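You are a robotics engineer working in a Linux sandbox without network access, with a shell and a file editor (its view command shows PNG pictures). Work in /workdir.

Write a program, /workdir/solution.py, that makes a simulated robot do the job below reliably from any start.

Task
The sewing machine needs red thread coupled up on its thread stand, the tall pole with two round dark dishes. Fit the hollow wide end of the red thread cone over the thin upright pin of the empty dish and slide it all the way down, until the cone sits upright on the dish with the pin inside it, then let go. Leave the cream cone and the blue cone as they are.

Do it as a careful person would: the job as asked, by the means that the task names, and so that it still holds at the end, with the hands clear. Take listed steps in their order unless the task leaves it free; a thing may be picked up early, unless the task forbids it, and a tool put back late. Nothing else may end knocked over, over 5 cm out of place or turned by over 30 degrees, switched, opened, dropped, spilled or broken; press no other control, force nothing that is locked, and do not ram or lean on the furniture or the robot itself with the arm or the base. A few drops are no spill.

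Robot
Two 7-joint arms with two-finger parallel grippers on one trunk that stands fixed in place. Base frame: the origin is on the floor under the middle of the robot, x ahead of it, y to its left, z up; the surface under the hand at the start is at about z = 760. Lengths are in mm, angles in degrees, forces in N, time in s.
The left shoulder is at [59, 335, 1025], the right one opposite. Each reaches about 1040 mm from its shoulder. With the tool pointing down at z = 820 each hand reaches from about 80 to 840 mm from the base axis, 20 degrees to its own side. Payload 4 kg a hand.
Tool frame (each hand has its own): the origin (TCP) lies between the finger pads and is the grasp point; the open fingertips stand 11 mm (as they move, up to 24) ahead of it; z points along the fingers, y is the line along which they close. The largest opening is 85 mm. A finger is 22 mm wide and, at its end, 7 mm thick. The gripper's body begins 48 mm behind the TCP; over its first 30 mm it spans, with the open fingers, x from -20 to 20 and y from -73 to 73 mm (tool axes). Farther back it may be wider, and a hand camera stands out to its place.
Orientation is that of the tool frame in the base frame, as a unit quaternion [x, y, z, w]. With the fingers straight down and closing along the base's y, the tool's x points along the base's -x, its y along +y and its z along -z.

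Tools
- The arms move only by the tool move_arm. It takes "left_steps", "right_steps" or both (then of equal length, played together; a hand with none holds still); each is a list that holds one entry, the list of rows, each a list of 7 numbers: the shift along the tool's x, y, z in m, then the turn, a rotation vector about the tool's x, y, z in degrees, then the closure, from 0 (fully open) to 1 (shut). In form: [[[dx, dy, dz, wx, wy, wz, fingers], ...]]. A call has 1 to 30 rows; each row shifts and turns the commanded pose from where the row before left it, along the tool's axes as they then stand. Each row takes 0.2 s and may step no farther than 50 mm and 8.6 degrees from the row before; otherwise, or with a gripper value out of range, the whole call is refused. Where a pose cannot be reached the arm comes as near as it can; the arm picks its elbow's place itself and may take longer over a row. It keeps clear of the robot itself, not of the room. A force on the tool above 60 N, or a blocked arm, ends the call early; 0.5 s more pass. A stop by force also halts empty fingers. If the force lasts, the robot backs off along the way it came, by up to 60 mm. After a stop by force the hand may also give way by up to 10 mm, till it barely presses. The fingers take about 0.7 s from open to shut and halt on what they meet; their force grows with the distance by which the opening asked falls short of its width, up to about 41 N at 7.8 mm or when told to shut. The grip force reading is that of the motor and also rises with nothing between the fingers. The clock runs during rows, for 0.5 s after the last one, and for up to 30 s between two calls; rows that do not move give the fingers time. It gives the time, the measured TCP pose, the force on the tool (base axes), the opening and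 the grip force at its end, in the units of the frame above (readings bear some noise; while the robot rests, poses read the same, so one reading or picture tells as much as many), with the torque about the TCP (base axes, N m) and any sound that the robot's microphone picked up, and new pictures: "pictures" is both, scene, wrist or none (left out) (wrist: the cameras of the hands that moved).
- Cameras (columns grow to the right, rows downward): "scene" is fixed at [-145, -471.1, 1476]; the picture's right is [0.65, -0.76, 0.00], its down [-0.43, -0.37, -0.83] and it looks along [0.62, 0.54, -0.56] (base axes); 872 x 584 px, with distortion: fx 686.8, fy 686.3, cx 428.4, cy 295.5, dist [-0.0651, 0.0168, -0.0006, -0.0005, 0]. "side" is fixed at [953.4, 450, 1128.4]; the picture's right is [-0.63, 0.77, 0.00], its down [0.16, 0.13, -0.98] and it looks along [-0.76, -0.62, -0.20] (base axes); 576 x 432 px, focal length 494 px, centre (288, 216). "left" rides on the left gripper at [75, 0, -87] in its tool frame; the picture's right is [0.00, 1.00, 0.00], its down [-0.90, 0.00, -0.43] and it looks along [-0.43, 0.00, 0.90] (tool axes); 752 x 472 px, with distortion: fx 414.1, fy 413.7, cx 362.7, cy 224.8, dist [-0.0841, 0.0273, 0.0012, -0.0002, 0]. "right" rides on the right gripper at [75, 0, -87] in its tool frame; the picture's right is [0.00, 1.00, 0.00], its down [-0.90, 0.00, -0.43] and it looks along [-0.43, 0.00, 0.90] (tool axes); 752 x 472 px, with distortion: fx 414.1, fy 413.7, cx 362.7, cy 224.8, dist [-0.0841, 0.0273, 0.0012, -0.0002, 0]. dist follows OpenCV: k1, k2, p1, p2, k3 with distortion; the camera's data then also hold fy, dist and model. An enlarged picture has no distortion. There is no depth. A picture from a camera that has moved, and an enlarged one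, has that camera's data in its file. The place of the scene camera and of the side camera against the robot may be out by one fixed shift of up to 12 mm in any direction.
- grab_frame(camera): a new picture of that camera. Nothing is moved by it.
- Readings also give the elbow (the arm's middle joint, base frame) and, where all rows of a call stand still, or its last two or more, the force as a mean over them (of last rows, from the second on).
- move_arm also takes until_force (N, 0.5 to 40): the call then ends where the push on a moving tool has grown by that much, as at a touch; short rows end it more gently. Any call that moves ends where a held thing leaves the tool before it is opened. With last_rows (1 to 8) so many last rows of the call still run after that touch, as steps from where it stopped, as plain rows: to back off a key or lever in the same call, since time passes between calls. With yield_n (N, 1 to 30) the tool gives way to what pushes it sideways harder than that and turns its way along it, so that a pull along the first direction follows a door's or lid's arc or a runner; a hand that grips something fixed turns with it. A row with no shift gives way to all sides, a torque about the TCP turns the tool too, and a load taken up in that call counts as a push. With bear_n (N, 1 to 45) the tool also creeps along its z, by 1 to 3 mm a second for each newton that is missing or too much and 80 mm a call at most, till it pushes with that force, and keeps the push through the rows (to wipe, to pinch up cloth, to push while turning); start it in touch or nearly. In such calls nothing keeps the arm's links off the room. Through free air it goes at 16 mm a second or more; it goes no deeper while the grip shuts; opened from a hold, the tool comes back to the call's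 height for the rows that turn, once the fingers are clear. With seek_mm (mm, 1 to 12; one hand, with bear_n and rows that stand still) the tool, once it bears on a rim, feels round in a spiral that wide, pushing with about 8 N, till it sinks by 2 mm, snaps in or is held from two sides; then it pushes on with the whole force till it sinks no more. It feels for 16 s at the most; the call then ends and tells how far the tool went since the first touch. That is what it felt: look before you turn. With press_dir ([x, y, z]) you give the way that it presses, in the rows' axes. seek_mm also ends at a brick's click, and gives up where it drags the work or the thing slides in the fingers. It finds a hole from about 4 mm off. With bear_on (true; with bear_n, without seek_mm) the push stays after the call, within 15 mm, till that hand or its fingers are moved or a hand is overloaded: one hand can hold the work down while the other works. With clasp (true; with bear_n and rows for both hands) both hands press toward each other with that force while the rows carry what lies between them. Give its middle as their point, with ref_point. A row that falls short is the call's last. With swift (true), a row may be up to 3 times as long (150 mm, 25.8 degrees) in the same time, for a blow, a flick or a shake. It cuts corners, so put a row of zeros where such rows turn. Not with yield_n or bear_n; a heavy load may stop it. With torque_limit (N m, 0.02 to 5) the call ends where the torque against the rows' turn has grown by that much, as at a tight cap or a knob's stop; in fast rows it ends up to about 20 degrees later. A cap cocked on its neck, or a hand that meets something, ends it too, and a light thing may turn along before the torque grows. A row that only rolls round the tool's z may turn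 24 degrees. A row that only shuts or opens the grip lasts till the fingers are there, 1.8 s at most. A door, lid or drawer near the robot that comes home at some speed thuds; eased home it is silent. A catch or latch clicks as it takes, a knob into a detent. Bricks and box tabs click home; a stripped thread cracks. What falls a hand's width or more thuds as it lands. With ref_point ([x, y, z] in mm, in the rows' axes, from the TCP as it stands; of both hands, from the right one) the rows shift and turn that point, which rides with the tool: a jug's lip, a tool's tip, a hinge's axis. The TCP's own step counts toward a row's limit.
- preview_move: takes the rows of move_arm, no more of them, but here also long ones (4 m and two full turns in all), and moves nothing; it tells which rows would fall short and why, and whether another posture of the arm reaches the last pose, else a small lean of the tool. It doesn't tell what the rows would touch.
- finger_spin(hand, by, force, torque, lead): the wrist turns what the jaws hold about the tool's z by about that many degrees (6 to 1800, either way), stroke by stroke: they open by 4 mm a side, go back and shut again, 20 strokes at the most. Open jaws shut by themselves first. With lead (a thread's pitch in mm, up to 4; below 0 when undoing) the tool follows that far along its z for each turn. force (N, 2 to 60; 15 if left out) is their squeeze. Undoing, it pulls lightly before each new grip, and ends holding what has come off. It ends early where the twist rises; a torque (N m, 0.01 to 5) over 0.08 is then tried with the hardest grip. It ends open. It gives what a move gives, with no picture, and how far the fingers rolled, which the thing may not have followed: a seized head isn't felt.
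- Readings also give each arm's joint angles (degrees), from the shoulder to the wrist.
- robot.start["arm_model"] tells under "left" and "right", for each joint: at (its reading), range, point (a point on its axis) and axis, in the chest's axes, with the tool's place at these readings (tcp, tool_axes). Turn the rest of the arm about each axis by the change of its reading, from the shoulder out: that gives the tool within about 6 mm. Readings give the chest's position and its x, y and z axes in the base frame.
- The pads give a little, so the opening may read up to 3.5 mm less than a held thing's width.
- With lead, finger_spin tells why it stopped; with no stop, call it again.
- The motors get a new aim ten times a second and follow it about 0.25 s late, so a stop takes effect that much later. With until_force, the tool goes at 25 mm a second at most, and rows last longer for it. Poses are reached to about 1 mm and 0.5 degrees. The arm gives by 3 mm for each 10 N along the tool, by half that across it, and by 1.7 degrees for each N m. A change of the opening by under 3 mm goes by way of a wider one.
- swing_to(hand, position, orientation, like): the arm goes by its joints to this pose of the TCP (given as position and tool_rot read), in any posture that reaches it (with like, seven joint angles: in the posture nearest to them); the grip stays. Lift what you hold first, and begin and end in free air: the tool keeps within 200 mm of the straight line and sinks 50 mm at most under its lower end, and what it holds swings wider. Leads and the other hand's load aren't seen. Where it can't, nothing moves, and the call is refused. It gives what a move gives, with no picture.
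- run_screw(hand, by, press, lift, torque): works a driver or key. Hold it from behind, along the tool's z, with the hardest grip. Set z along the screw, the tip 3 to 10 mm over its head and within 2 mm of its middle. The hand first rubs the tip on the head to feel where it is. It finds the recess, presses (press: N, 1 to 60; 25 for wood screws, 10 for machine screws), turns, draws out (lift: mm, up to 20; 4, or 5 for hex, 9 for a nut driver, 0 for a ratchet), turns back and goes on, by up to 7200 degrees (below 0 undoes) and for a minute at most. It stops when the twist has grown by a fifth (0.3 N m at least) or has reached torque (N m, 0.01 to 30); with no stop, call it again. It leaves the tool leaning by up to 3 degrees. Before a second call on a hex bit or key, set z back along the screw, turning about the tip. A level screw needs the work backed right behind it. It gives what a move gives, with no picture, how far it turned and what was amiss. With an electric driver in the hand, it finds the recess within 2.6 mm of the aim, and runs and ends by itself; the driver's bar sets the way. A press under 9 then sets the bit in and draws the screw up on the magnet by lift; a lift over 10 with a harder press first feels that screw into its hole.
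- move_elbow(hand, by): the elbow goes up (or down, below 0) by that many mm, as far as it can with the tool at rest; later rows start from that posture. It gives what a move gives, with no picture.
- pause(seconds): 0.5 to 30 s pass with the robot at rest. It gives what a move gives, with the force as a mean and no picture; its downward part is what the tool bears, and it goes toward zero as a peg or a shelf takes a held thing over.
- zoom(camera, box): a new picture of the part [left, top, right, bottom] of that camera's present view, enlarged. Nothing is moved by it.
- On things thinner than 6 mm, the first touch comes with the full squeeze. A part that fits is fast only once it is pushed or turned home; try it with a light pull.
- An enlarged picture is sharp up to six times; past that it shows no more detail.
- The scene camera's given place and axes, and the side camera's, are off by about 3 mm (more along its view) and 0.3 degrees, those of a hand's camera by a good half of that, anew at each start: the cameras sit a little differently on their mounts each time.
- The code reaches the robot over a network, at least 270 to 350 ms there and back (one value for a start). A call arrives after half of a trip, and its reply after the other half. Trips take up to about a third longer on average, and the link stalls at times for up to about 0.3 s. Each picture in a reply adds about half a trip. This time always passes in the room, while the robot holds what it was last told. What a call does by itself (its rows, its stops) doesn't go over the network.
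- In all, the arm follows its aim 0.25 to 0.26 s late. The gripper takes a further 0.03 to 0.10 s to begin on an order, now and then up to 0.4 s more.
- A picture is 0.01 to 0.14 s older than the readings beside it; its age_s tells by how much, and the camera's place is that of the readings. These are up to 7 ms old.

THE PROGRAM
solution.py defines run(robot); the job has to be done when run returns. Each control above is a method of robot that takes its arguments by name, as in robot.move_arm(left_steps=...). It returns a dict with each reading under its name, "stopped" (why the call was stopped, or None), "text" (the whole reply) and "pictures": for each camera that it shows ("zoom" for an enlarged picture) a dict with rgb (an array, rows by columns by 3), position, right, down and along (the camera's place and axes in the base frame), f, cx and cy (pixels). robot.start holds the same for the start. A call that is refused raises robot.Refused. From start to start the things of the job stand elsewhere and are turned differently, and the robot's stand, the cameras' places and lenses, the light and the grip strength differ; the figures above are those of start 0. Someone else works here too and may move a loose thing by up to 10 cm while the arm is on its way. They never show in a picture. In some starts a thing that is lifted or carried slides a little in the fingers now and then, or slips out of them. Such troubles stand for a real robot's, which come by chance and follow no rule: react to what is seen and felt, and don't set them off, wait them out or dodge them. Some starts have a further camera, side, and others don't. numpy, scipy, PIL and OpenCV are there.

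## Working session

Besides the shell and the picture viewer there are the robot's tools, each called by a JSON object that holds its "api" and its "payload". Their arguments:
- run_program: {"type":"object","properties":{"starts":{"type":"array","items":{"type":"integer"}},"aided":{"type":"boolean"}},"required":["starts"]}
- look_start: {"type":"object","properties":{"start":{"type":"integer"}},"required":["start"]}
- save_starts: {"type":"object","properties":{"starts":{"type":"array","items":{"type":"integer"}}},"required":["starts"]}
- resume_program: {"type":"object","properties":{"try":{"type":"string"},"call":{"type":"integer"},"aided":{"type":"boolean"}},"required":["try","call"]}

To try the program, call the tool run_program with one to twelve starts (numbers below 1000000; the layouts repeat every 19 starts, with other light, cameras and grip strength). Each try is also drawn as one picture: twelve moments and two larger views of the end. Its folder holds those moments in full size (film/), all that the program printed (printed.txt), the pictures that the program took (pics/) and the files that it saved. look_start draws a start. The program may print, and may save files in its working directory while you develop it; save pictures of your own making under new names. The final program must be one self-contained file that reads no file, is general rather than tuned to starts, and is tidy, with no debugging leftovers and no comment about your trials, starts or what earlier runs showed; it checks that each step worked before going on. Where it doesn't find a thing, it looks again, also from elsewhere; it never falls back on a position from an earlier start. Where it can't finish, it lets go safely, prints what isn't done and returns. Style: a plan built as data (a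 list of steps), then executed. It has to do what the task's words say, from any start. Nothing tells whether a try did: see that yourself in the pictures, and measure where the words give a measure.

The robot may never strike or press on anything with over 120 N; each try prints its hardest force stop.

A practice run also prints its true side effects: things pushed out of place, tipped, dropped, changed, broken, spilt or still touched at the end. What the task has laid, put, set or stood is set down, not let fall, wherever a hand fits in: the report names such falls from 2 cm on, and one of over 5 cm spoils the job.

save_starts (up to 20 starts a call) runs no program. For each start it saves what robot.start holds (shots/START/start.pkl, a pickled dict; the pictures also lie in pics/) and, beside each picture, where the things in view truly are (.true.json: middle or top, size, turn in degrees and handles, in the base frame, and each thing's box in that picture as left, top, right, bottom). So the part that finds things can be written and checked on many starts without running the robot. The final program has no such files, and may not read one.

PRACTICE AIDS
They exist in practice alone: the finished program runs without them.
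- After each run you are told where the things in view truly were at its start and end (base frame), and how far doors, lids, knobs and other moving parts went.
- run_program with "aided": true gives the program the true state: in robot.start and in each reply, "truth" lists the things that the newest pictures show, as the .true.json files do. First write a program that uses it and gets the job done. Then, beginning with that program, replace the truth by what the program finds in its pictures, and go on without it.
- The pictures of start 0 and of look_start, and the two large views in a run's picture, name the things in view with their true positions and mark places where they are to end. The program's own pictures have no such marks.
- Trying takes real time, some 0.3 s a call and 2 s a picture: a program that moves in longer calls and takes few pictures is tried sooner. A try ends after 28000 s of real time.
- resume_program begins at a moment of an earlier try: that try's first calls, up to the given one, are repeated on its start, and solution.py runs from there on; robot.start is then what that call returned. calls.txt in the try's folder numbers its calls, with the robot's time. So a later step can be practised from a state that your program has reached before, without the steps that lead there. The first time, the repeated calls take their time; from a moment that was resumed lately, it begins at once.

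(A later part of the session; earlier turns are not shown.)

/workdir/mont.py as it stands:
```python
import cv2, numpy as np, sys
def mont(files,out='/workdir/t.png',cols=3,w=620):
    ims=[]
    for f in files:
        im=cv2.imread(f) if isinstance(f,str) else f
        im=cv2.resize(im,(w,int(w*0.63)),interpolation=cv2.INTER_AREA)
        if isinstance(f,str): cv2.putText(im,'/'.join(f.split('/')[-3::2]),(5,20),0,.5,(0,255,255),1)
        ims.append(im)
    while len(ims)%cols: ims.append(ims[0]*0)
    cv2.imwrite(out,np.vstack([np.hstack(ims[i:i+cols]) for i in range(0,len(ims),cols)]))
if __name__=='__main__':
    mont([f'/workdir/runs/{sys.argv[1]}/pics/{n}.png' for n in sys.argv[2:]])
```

{"api": "run_program", "payload": {"starts": [100,101,102,103,104,105,106,107,108,109], "aided": false}}

```text
start 100: the program ran to its end; ended at 165 s after 110 calls; force stops 0; side effects: none; picture: runs/017_start100/film.png
truly, at the start (base frame, mm): thread cone middle [385.0, -60.0, 818.0], turned -148.0 degrees; right thread stand dish top [630.0, 110.0, 824.0], turned 90.0 degrees; thread cone middle [630.0, -10.0, 882.0], turned 90.0 degrees; thread cone middle [445.0, -300.0, 818.0], turned 90.0 degrees; test swatch middle [610.0, -170.0, 760.0]; pocket facing middle [615.0, -320.0, 760.0]; flat screwdriver middle [688.0, 50.0, 772.0], turned 92.0 degrees
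truly, at the end (base frame, mm): thread cone middle [629.0, 110.0, 882.0], turned -134.0 degrees; right thread stand dish top [630.0, 110.0, 824.0], turned 90.0 degrees; thread cone middle [630.0, -10.0, 882.0], turned 90.0 degrees; full bobbin middle [753.0, 150.0, 768.0], turned 90.0 degrees; empty bobbin middle [753.0, 118.0, 768.0], turned 90.0 degrees; flat screwdriver middle [688.0, 50.0, 772.0], turned 92.0 degrees; bobbin tray middle [770.0, 150.0, 768.0], turned 94.0 degrees; empty bobbin middle [787.0, 182.0, 768.0], turned 90.0 degrees; full bobbin middle [787.0, 150.0, 768.0], turned 90.0 degrees; full bobbin middle [787.0, 118.0, 768.0], turned 90.0 degrees; marking chalk middle [888.0, 178.0, 763.0], turned 140.0 degrees; thread cone middle [445.0, -300.0, 818.0], turned 90.0 degrees; lint brush middle [906.0, 9.0, 764.0], turned 165.0 degrees; test swatch middle [610.0, -170.0, 760.0]
truly, parts that move: table drawer slides from 0 (shut) to 220 (open) mm: 0 at the start, 0 to 0 on the way, 0 at the end; handwheel turns from 0 (shut) to 360 (open) degrees: 0 at the start, 0 to 0 on the way, 0 at the end
carry the cone to the stand: the cone sits 22 mm out of place in the fingers
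carry the cone to the stand: the cone sits 20 mm out of place in the fingers
carry the cone to the stand: the cone sits 18 mm out of place in the fingers
Done: the red cone sits upright on the dish with the pin inside it.

start 101: the program ran to its end; ended at 125 s after 81 calls; force stops 0; side effects: none; picture: runs/017_start101/film.png
truly, at the start (base frame, mm): thread cone middle [385.0, -187.0, 818.0], turned -6.0 degrees; right thread stand dish top [630.0, 110.0, 824.0], turned 90.0 degrees; thread cone middle [445.0, -300.0, 818.0], turned 90.0 degrees; thread cone middle [630.0, -10.0, 882.0], turned 90.0 degrees; test swatch middle [610.0, -170.0, 760.0]; pocket facing middle [615.0, -320.0, 760.0]
truly, at the end (base frame, mm): thread cone middle [632.0, 109.0, 882.0], turned 36.0 degrees; right thread stand dish top [630.0, 110.0, 824.0], turned 90.0 degrees; thread cone middle [630.0, -10.0, 882.0], turned 90.0 degrees; full bobbin middle [753.0, 150.0, 768.0], turned 90.0 degrees; empty bobbin middle [753.0, 118.0, 768.0], turned 90.0 degrees; flat screwdriver middle [688.0, 50.0, 772.0], turned 92.0 degrees; bobbin tray middle [770.0, 150.0, 768.0], turned 94.0 degrees; empty bobbin middle [787.0, 182.0, 768.0], turned 90.0 degrees; full bobbin middle [787.0, 150.0, 768.0], turned 90.0 degrees; full bobbin middle [787.0, 118.0, 768.0], turned 90.0 degrees; marking chalk middle [888.0, 178.0, 763.0], turned 140.0 degrees; thread cone middle [445.0, -300.0, 818.0], turned 90.0 degrees; lint brush middle [906.0, 8.0, 764.0], turned 165.0 degrees; test swatch middle [610.0, -170.0, 760.0]
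truly, parts that move: table drawer slides from 0 (shut) to 220 (open) mm: 0 at the start, 0 to 0 on the way, 0 at the end; handwheel turns from 0 (shut) to 360 (open) degrees: 0 at the start, 0 to 0 on the way, 0 at the end
carry the cone to the stand: the cone sits 23 mm out of place in the fingers
carry the cone to the stand: the cone sits 19 mm out of place in the fingers
Done: the red cone sits upright on the dish with the pin inside it.

start 102: the program ran to its end; ended at 80 s after 48 calls; force stops 0; side effects: none; picture: runs/017_start102/film.png
truly, at the start (base frame, mm): thread cone middle [347.0, -264.0, 818.0], turned -90.0 degrees; right thread stand dish top [630.0, 60.0, 824.0], turned 90.0 degrees; thread cone middle [445.0, -350.0, 818.0], turned 90.0 degrees; thread cone middle [630.0, -60.0, 882.0], turned 90.0 degrees; flat screwdriver middle [688.0, 0.0, 772.0], turned 92.0 degrees; pocket facing middle [615.0, -370.0, 760.0]; test swatch middle [610.0, -220.0, 760.0]; empty bobbin middle [753.0, 68.0, 768.0], turned 90.0 degrees; full bobbin middle [753.0, 100.0, 768.0], turned 90.0 degrees; bobbin tray middle [770.0, 100.0, 768.0], turned 94.0 degrees; full bobbin middle [787.0, 68.0, 768.0], turned 90.0 degrees; full bobbin middle [787.0, 100.0, 768.0], turned 90.0 degrees; pocket piece middle [615.0, -530.0, 760.0]; empty bobbin middle [787.0, 132.0, 768.0], turned 90.0 degrees
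truly, at the end (base frame, mm): thread cone middle [629.0, 57.0, 882.0], turned -57.0 degrees; right thread stand dish top [630.0, 60.0, 824.0], turned 90.0 degrees; thread cone middle [630.0, -60.0, 882.0], turned 90.0 degrees; full bobbin middle [753.0, 100.0, 768.0], turned 90.0 degrees; empty bobbin middle [753.0, 68.0, 768.0], turned 90.0 degrees; bobbin tray middle [770.0, 100.0, 768.0], turned 94.0 degrees; flat screwdriver middle [688.0, 0.0, 772.0], turned 92.0 degrees; empty bobbin middle [787.0, 132.0, 768.0], turned 90.0 degrees; full bobbin middle [787.0, 100.0, 768.0], turned 90.0 degrees; full bobbin middle [787.0, 68.0, 768.0], turned 90.0 degrees; marking chalk middle [888.0, 128.0, 763.0], turned 140.0 degrees; thread cone middle [445.0, -350.0, 818.0], turned 90.0 degrees; lint brush middle [906.0, -42.0, 764.0], turned 165.0 degrees; test swatch middle [610.0, -220.0, 760.0]
truly, parts that move: table drawer slides from 0 (shut) to 220 (open) mm: 0 at the start, 0 to 0 on the way, 0 at the end; handwheel turns from 0 (shut) to 360 (open) degrees: 0 at the start, 0 to 0 on the way, 0 at the end
Done: the red cone sits upright on the dish with the pin inside it.

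start 103: the program ran to its end; ended at 77 s after 47 calls; force stops 0; side effects: none; picture: runs/017_start103/film.png
truly, at the start (base frame, mm): thread cone middle [446.0, -134.0, 818.0], turned 126.0 degrees; right thread stand dish top [580.0, 60.0, 824.0], turned 90.0 degrees; thread cone middle [580.0, -60.0, 882.0], turned 90.0 degrees; thread cone middle [395.0, -350.0, 818.0], turned 90.0 degrees; test swatch middle [560.0, -220.0, 760.0]; pocket facing middle [565.0, -370.0, 760.0]
truly, at the end (base frame, mm): thread cone middle [580.0, 61.0, 882.0], turned 156.0 degrees; right thread stand dish top [580.0, 60.0, 824.0], turned 90.0 degrees; thread cone middle [580.0, -60.0, 882.0], turned 90.0 degrees; full bobbin middle [703.0, 100.0, 768.0], turned 90.0 degrees; empty bobbin middle [703.0, 68.0, 768.0], turned 90.0 degrees; bobbin tray middle [720.0, 100.0, 768.0], turned 94.0 degrees; empty bobbin middle [737.0, 132.0, 768.0], turned 90.0 degrees; flat screwdriver middle [638.0, 0.0, 772.0], turned 92.0 degrees; full bobbin middle [737.0, 100.0, 768.0], turned 90.0 degrees; full bobbin middle [737.0, 68.0, 768.0], turned 90.0 degrees; marking chalk middle [838.0, 128.0, 763.0], turned 140.0 degrees; thread cone middle [395.0, -350.0, 818.0], turned 90.0 degrees; lint brush middle [856.0, -41.0, 764.0], turned 165.0 degrees; test swatch middle [560.0, -220.0, 760.0]
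truly, parts that move: handwheel turns from 0 (shut) to 360 (open) degrees: 0 at the start, 0 to 0 on the way, 0 at the end
Done: the red cone sits upright on the dish with the pin inside it.

start 104: the program ran to its end; ended at 72 s after 41 calls; force stops 0; side effects: none; picture: runs/017_start104/film.png
truly, at the start (base frame, mm): thread cone middle [358.0, -133.0, 818.0], turned 20.0 degrees; right thread stand dish top [580.0, 110.0, 824.0], turned 90.0 degrees; thread cone middle [395.0, -300.0, 818.0], turned 90.0 degrees; thread cone middle [580.0, -10.0, 882.0], turned 90.0 degrees; test swatch middle [560.0, -170.0, 760.0]; pocket facing middle [565.0, -320.0, 760.0]
truly, at the end (base frame, mm): thread cone middle [581.0, 111.0, 882.0], turned 50.0 degrees; right thread stand dish top [580.0, 110.0, 824.0], turned 90.0 degrees; thread cone middle [580.0, -10.0, 882.0], turned 90.0 degrees; full bobbin middle [703.0, 150.0, 768.0], turned 90.0 degrees; empty bobbin middle [703.0, 118.0, 768.0], turned 90.0 degrees; bobbin tray middle [720.0, 150.0, 768.0], turned 94.0 degrees; flat screwdriver middle [638.0, 50.0, 772.0], turned 92.0 degrees; empty bobbin middle [737.0, 182.0, 768.0], turned 90.0 degrees; full bobbin middle [737.0, 150.0, 768.0], turned 90.0 degrees; full bobbin middle [737.0, 118.0, 768.0], turned 90.0 degrees; marking chalk middle [838.0, 178.0, 763.0], turned 140.0 degrees; thread cone middle [395.0, -300.0, 818.0], turned 90.0 degrees; lint brush middle [856.0, 9.0, 764.0], turned 165.0 degrees; test swatch middle [560.0, -170.0, 760.0]
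truly, parts that move: handwheel turns from 0 (shut) to 360 (open) degrees: 0 at the start, 0 to 0 on the way, 0 at the end
Done: the red cone sits upright on the dish with the pin inside it.

start 105: the program ran to its end; ended at 122 s after 82 calls; force stops 0; side effects: none; picture: runs/017_start105/film.png
truly, at the start (base frame, mm): thread cone middle [287.0, -146.0, 818.0], turned -45.0 degrees; right thread stand dish top [530.0, 110.0, 824.0], turned 90.0 degrees; thread cone middle [530.0, -10.0, 882.0], turned 90.0 degrees; thread cone middle [345.0, -300.0, 818.0], turned 90.0 degrees; flat screwdriver middle [588.0, 50.0, 772.0], turned 92.0 degrees; full bobbin middle [653.0, 150.0, 768.0], turned 90.0 degrees; empty bobbin middle [653.0, 118.0, 768.0], turned 90.0 degrees; bobbin tray middle [670.0, 150.0, 768.0], turned 94.0 degrees; full bobbin middle [687.0, 150.0, 768.0], turned 90.0 degrees; test swatch middle [510.0, -170.0, 760.0]; full bobbin middle [687.0, 118.0, 768.0], turned 90.0 degrees; empty bobbin middle [687.0, 182.0, 768.0], turned 90.0 degrees; pocket facing middle [515.0, -320.0, 760.0]
truly, at the end (base frame, mm): thread cone middle [530.0, 109.0, 882.0], turned -52.0 degrees; right thread stand dish top [530.0, 110.0, 824.0], turned 90.0 degrees; thread cone middle [530.0, -10.0, 882.0], turned 90.0 degrees; full bobbin middle [653.0, 150.0, 768.0], turned 90.0 degrees; empty bobbin middle [653.0, 118.0, 768.0], turned 90.0 degrees; bobbin tray middle [670.0, 150.0, 768.0], turned 94.0 degrees; empty bobbin middle [687.0, 182.0, 768.0], turned 90.0 degrees; flat screwdriver middle [588.0, 50.0, 772.0], turned 92.0 degrees; full bobbin middle [687.0, 150.0, 768.0], turned 90.0 degrees; full bobbin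 middle [687.0, 118.0, 768.0], turned 90.0 degrees; marking chalk middle [788.0, 178.0, 763.0], turned 140.0 degrees; thread cone middle [345.0, -300.0, 818.0], turned 90.0 degrees; lint brush middle [806.0, 9.0, 764.0], turned 165.0 degrees; test swatch middle [510.0, -170.0, 760.0]
truly, parts that move: handwheel turns from 0 (shut) to 360 (open) degrees: 0 at the start, 0 to 0 on the way, 0 at the end
carry the cone to the stand: the left arm stopped in row 5 (left hand): the held thing left the tool
carry the cone to the stand: the cone sits 31 mm out of place in the fingers
Done: the red cone sits upright on the dish with the pin inside it.

start 106: the program ran to its end; ended at 124 s after 85 calls; force stops 0; side effects: none; picture: runs/017_start106/film.png
truly, at the start (base frame, mm): thread cone middle [367.0, -194.0, 818.0], turned 59.0 degrees; right thread stand dish top [580.0, 110.0, 824.0], turned 90.0 degrees; thread cone middle [580.0, -10.0, 882.0], turned 90.0 degrees; thread cone middle [395.0, -300.0, 818.0], turned 90.0 degrees; flat screwdriver middle [638.0, 50.0, 772.0], turned 92.0 degrees
truly, at the end (base frame, mm): thread cone middle [581.0, 110.0, 882.0], turned 84.0 degrees; right thread stand dish top [580.0, 110.0, 824.0], turned 90.0 degrees; thread cone middle [580.0, -10.0, 882.0], turned 90.0 degrees; full bobbin middle [703.0, 150.0, 768.0], turned 90.0 degrees; empty bobbin middle [703.0, 118.0, 768.0], turned 90.0 degrees; bobbin tray middle [720.0, 150.0, 768.0], turned 94.0 degrees; flat screwdriver middle [638.0, 50.0, 772.0], turned 92.0 degrees; empty bobbin middle [737.0, 182.0, 768.0], turned 90.0 degrees; full bobbin middle [737.0, 150.0, 768.0], turned 90.0 degrees; full bobbin middle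 [737.0, 118.0, 768.0], turned 90.0 degrees; marking chalk middle [838.0, 178.0, 763.0], turned 140.0 degrees; thread cone middle [395.0, -300.0, 818.0], turned 90.0 degrees; lint brush middle [856.0, 8.0, 764.0], turned 165.0 degrees; test swatch middle [560.0, -170.0, 760.0]
truly, parts that move: handwheel turns from 0 (shut) to 360 (open) degrees: 0 at the start, 0 to 0 on the way, 0 at the end
carry the cone to the stand: the cone sits 37 mm out of place in the fingers
carry the cone to the stand: the cone sits 28 mm out of place in the fingers
Done: the red cone sits upright on the dish with the pin inside it.

start 107: the program ran to its end; ended at 106 s after 63 calls; force stops 0; side effects: none; picture: runs/017_start107/film.png
truly, at the start (base frame, mm): thread cone middle [406.0, -137.0, 818.0], turned -21.0 degrees; right thread stand dish top [630.0, 60.0, 824.0], turned 90.0 degrees; thread cone middle [630.0, -60.0, 882.0], turned 90.0 degrees; thread cone middle [445.0, -350.0, 818.0], turned 90.0 degrees; test swatch middle [610.0, -220.0, 760.0]
truly, at the end (base frame, mm): thread cone middle [631.0, 57.0, 882.0], turned 7.0 degrees; right thread stand dish top [630.0, 60.0, 824.0], turned 90.0 degrees; thread cone middle [630.0, -60.0, 882.0], turned 90.0 degrees; full bobbin middle [753.0, 100.0, 768.0], turned 90.0 degrees; empty bobbin middle [753.0, 68.0, 768.0], turned 90.0 degrees; bobbin tray middle [770.0, 100.0, 768.0], turned 94.0 degrees; flat screwdriver middle [688.0, 0.0, 772.0], turned 92.0 degrees; empty bobbin middle [787.0, 132.0, 768.0], turned 90.0 degrees; full bobbin middle [787.0, 100.0, 768.0], turned 90.0 degrees; full bobbin middle [787.0, 68.0, 768.0], turned 90.0 degrees; marking chalk middle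 [888.0, 128.0, 763.0], turned 140.0 degrees; thread cone middle [445.0, -350.0, 818.0], turned 90.0 degrees; lint brush middle [906.0, -41.0, 764.0], turned 165.0 degrees; test swatch middle [610.0, -220.0, 760.0]
truly, parts that move: table drawer slides from 0 (shut) to 220 (open) mm: 0 at the start, 0 to 0 on the way, 0 at the end; handwheel turns from 0 (shut) to 360 (open) degrees: 0 at the start, 0 to 0 on the way, 0 at the end
bring the cone over the pin: the left arm stopped in row 8 (left hand): the held thing left the tool
Done: the red cone sits upright on the dish with the pin inside it.

start 108: the program ran to its end; ended at 69 s after 40 calls; force stops 0; side effects: none; picture: runs/017_start108/film.png
truly, at the start (base frame, mm): thread cone middle [379.0, -84.0, 818.0], turned -12.0 degrees; right thread stand dish top [530.0, 110.0, 824.0], turned 90.0 degrees; thread cone middle [530.0, -10.0, 882.0], turned 90.0 degrees; thread cone middle [345.0, -300.0, 818.0], turned 90.0 degrees; test swatch middle [510.0, -170.0, 760.0]; flat screwdriver middle [588.0, 50.0, 772.0], turned 92.0 degrees; pocket facing middle [515.0, -320.0, 760.0]; full bobbin middle [653.0, 150.0, 768.0], turned 90.0 degrees; empty bobbin middle [653.0, 118.0, 768.0], turned 90.0 degrees; bobbin tray middle [670.0, 150.0, 768.0], turned 94.0 degrees
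truly, at the end (base frame, mm): thread cone middle [530.0, 110.0, 882.0], turned 16.0 degrees; right thread stand dish top [530.0, 110.0, 824.0], turned 90.0 degrees; thread cone middle [530.0, -10.0, 882.0], turned 90.0 degrees; full bobbin middle [653.0, 150.0, 768.0], turned 90.0 degrees; empty bobbin middle [653.0, 118.0, 768.0], turned 90.0 degrees; bobbin tray middle [670.0, 150.0, 768.0], turned 94.0 degrees; flat screwdriver middle [588.0, 50.0, 772.0], turned 92.0 degrees; empty bobbin middle [687.0, 182.0, 768.0], turned 90.0 degrees; full bobbin middle [687.0, 150.0, 768.0], turned 90.0 degrees; full bobbin middle [687.0, 118.0, 768.0], turned 90.0 degrees; marking chalk middle [788.0, 178.0, 763.0], turned 140.0 degrees; thread cone middle [345.0, -300.0, 818.0], turned 90.0 degrees; lint brush middle [806.0, 9.0, 764.0], turned 165.0 degrees; test swatch middle [510.0, -170.0, 760.0]
truly, parts that move: handwheel turns from 0 (shut) to 360 (open) degrees: 0 at the start, 0 to 0 on the way, 0 at the end
Done: the red cone sits upright on the dish with the pin inside it.

start 109: the program ran to its end; ended at 70 s after 40 calls; force stops 0; side effects: none; picture: runs/017_start109/film.png
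truly, at the start (base frame, mm): thread cone middle [386.0, -42.0, 818.0], turned 156.0 degrees; right thread stand dish top [580.0, 110.0, 824.0], turned 90.0 degrees; thread cone middle [580.0, -10.0, 882.0], turned 90.0 degrees; thread cone middle [395.0, -300.0, 818.0], turned 90.0 degrees
truly, at the end (base frame, mm): thread cone middle [580.0, 109.0, 882.0], turned -178.0 degrees; right thread stand dish top [580.0, 110.0, 824.0], turned 90.0 degrees; thread cone middle [580.0, -10.0, 882.0], turned 90.0 degrees; full bobbin middle [703.0, 150.0, 768.0], turned 90.0 degrees; empty bobbin middle [703.0, 118.0, 768.0], turned 90.0 degrees; bobbin tray middle [720.0, 150.0, 768.0], turned 94.0 degrees; flat screwdriver middle [638.0, 50.0, 772.0], turned 92.0 degrees; empty bobbin middle [737.0, 182.0, 768.0], turned 90.0 degrees; full bobbin middle [737.0, 150.0, 768.0], turned 90.0 degrees; full bobbin middle [737.0, 118.0, 768.0], turned 90.0 degrees; marking chalk middle [838.0, 178.0, 763.0], turned 140.0 degrees; thread cone middle [395.0, -300.0, 818.0], turned 90.0 degrees; lint brush middle [856.0, 9.0, 764.0], turned 165.0 degrees; test swatch middle [560.0, -170.0, 760.0]
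truly, parts that move: handwheel turns from 0 (shut) to 360 (open) degrees: 0 at the start, 0 to 0 on the way, 0 at the end
Done: the red cone sits upright on the dish with the pin inside it.
```

View /workdir/runs/017_start107/film.png

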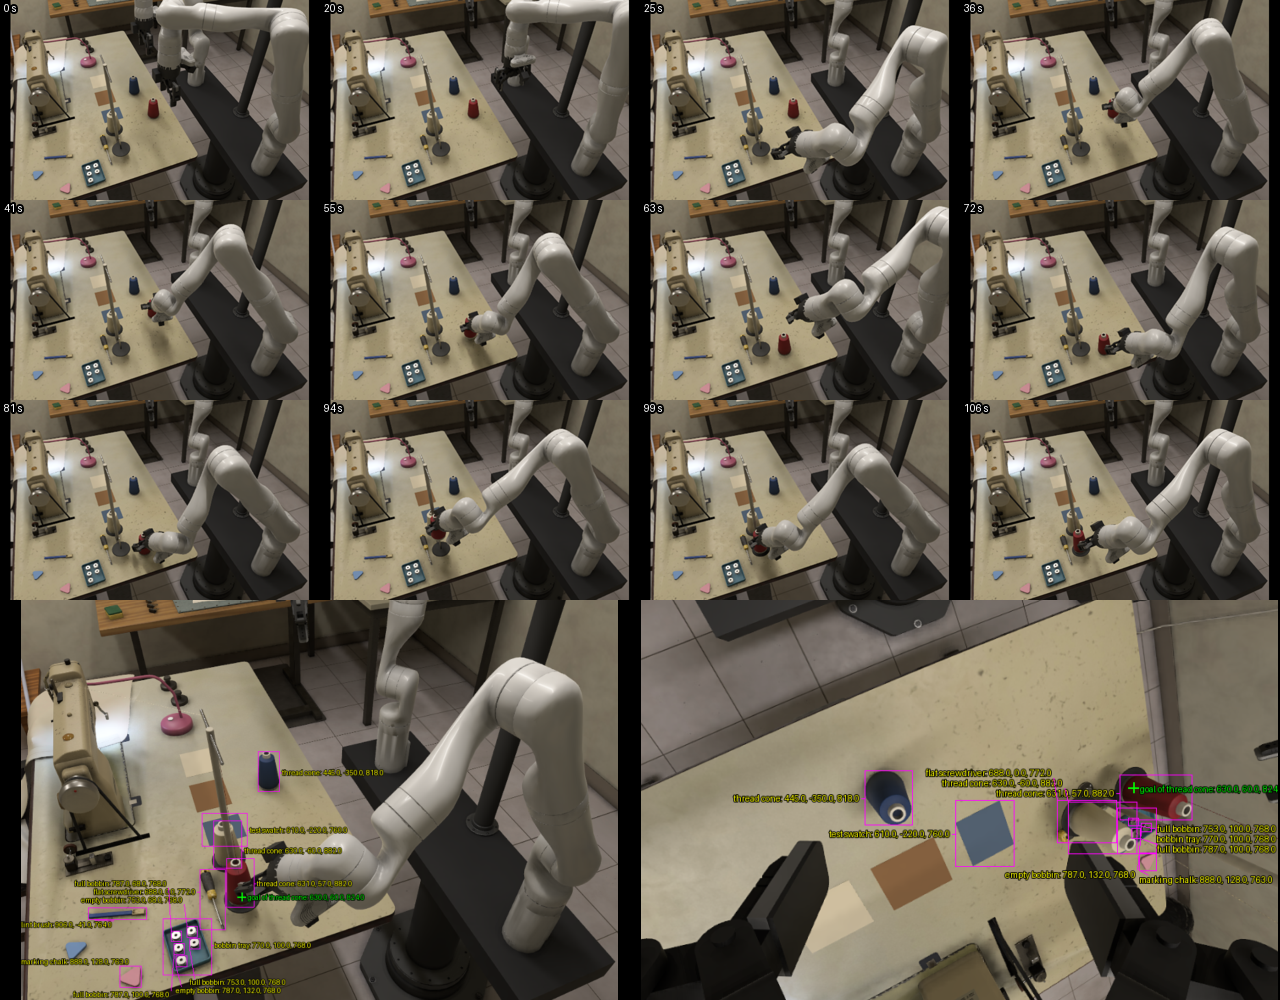

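View /workdir/runs/017_start105/film.png

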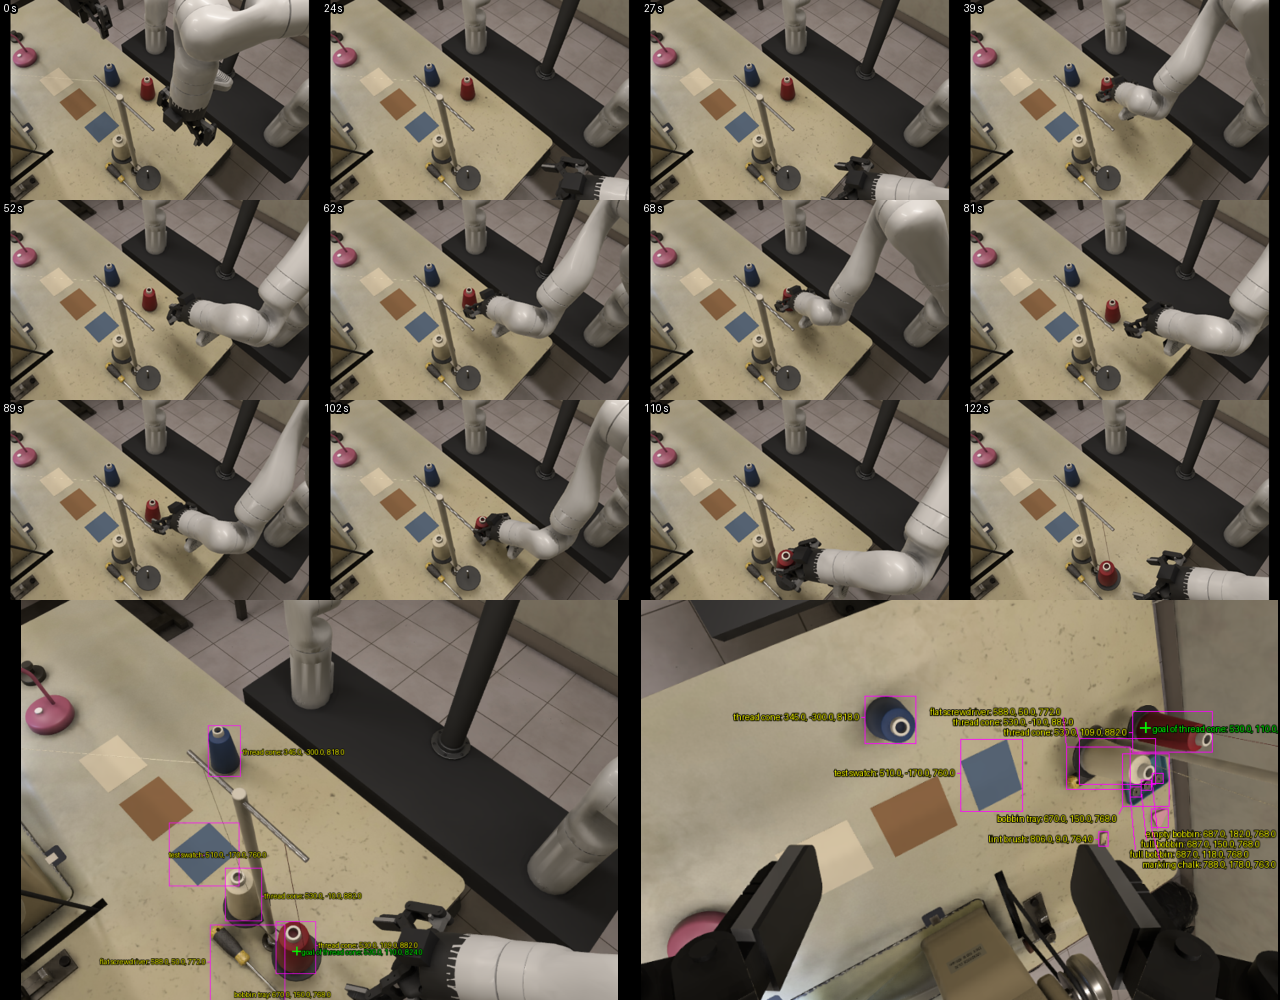

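```bash
cd /workdir && ls runs/017_start107 runs/017_start107/film; cat runs/017_start107/printed.txt; cut -c1-170 runs/017_start107/calls.txt; ls runs/017_start107/pics | grep png | tr '\n' ' '
```

```text
runs/017_start107:
calls.txt
film
film.png
pics
printed.txt
solution.py

runs/017_start107/film:
00_0s.png
01_20s.png
02_25s.png
03_36s.png
04_41s.png
05_55s.png
06_63s.png
07_72s.png
08_81s.png
09_94s.png
10_99s.png
11_106s.png
bring the cone over the pin: the left arm stopped in row 8 (left hand): the held thing left the tool
Done: the red cone sits upright on the dish with the pin inside it.
1 3.4 s move_arm
2 5.4 s move_arm
3 19.8 s swing_to
4 20.9 s preview_move
5 24.4 s move_arm
6 24.8 s grab_frame
7 25.3 s preview_move
8 27.7 s move_arm
9 28.1 s grab_frame
10 28.7 s grab_frame
11 29.2 s grab_frame
12 29.8 s grab_frame
13 32.0 s preview_move
14 35.4 s move_arm
15 36.6 s move_elbow
16 37.0 s grab_frame
17 39.0 s move_arm
18 39.4 s grab_frame
19 41.3 s move_arm
20 41.7 s grab_frame
21 45.5 s move_arm
22 45.9 s grab_frame
23 48.4 s move_arm
24 50.5 s move_arm
25 50.9 s grab_frame
26 51.6 s preview_move
27 53.2 s move_arm
28 54.9 s move_arm
29 56.5 s move_arm
30 56.9 s grab_frame
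31 59.9 s move_arm
32 62.4 s move_arm
33 64.4 s move_arm
34 64.8 s grab_frame
35 65.3 s grab_frame
36 65.8 s grab_frame
37 68.0 s preview_move
38 70.5 s move_arm
39 71.7 s move_elbow
40 72.2 s grab_frame
41 74.1 s move_arm
42 74.4 s grab_frame
43 76.3 s move_arm
44 76.7 s grab_frame
45 81.1 s move_arm
46 81.5 s grab_frame
47 83.9 s move_arm
48 85.4 s move_arm
49 85.7 s grab_frame
50 86.3 s preview_move
51 87.6 s move_arm
52 87.9 s grab_frame
53 90.6 s move_arm
54 91.0 s grab_frame
55 93.3 s move_arm
56 93.7 s grab_frame
57 99.1 s move_arm
58 99.4 s grab_frame
59 101.5 s move_arm
60 104.0 s move_arm
61 104.4 s preview_move
62 105.5 s move_arm
63 105.9 s grab_frame
000_left.png 000_right.png 000_scene.png 000_side.png 008_left.png 012_left.png 013_left.png 014_right.png 015_scene.png 020_left.png 022_left.png 025_left.png 027_left.png 031_left.png 037_left.png 042_left.png 043_right.png 044_scene.png 049_left.png 051_left.png 053_left.png 056_left.png 059_left.png 063_left.png 065_left.png 068_left.png 071_left.png 077_left.png 
```

```bash
cd /workdir && python - <<'E'
import glob
from mont import mont
fs=[sorted(glob.glob(f'runs/017_start{s}/pics/*_left.png'))[-1] for s in range(100,110)]
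print(fs)
mont(fs,cols=3,w=480)
E
for s in 100 101 102 103 104 105 106 107 108 109; do cmp solution.py runs/017_start$s/solution.py && echo -n "same "; done; echo; grep -n "open(\|truth\|np.save\|imwrite\|time.sleep\|import os" solution.py; grep -n "print(" solution.py
```

```text
['runs/017_start100/pics/130_left.png', 'runs/017_start101/pics/096_left.png', 'runs/017_start102/pics/058_left.png', 'runs/017_start103/pics/057_left.png', 'runs/017_start104/pics/050_left.png', 'runs/017_start105/pics/097_left.png', 'runs/017_start106/pics/100_left.png', 'runs/017_start107/pics/077_left.png', 'runs/017_start108/pics/049_left.png', 'runs/017_start109/pics/048_left.png']
same same same same same same same same same same 
803:                print(f"while setting the cone down: {setback}")
986:            print(f"{step.name}: {setback}")
991:                print(f"while taking the hand clear: {trouble}")
996:            print("Not done: " + "; ".join(names[index:]))
998:    print("Done: the red cone sits upright on the dish with the pin inside it.")
```

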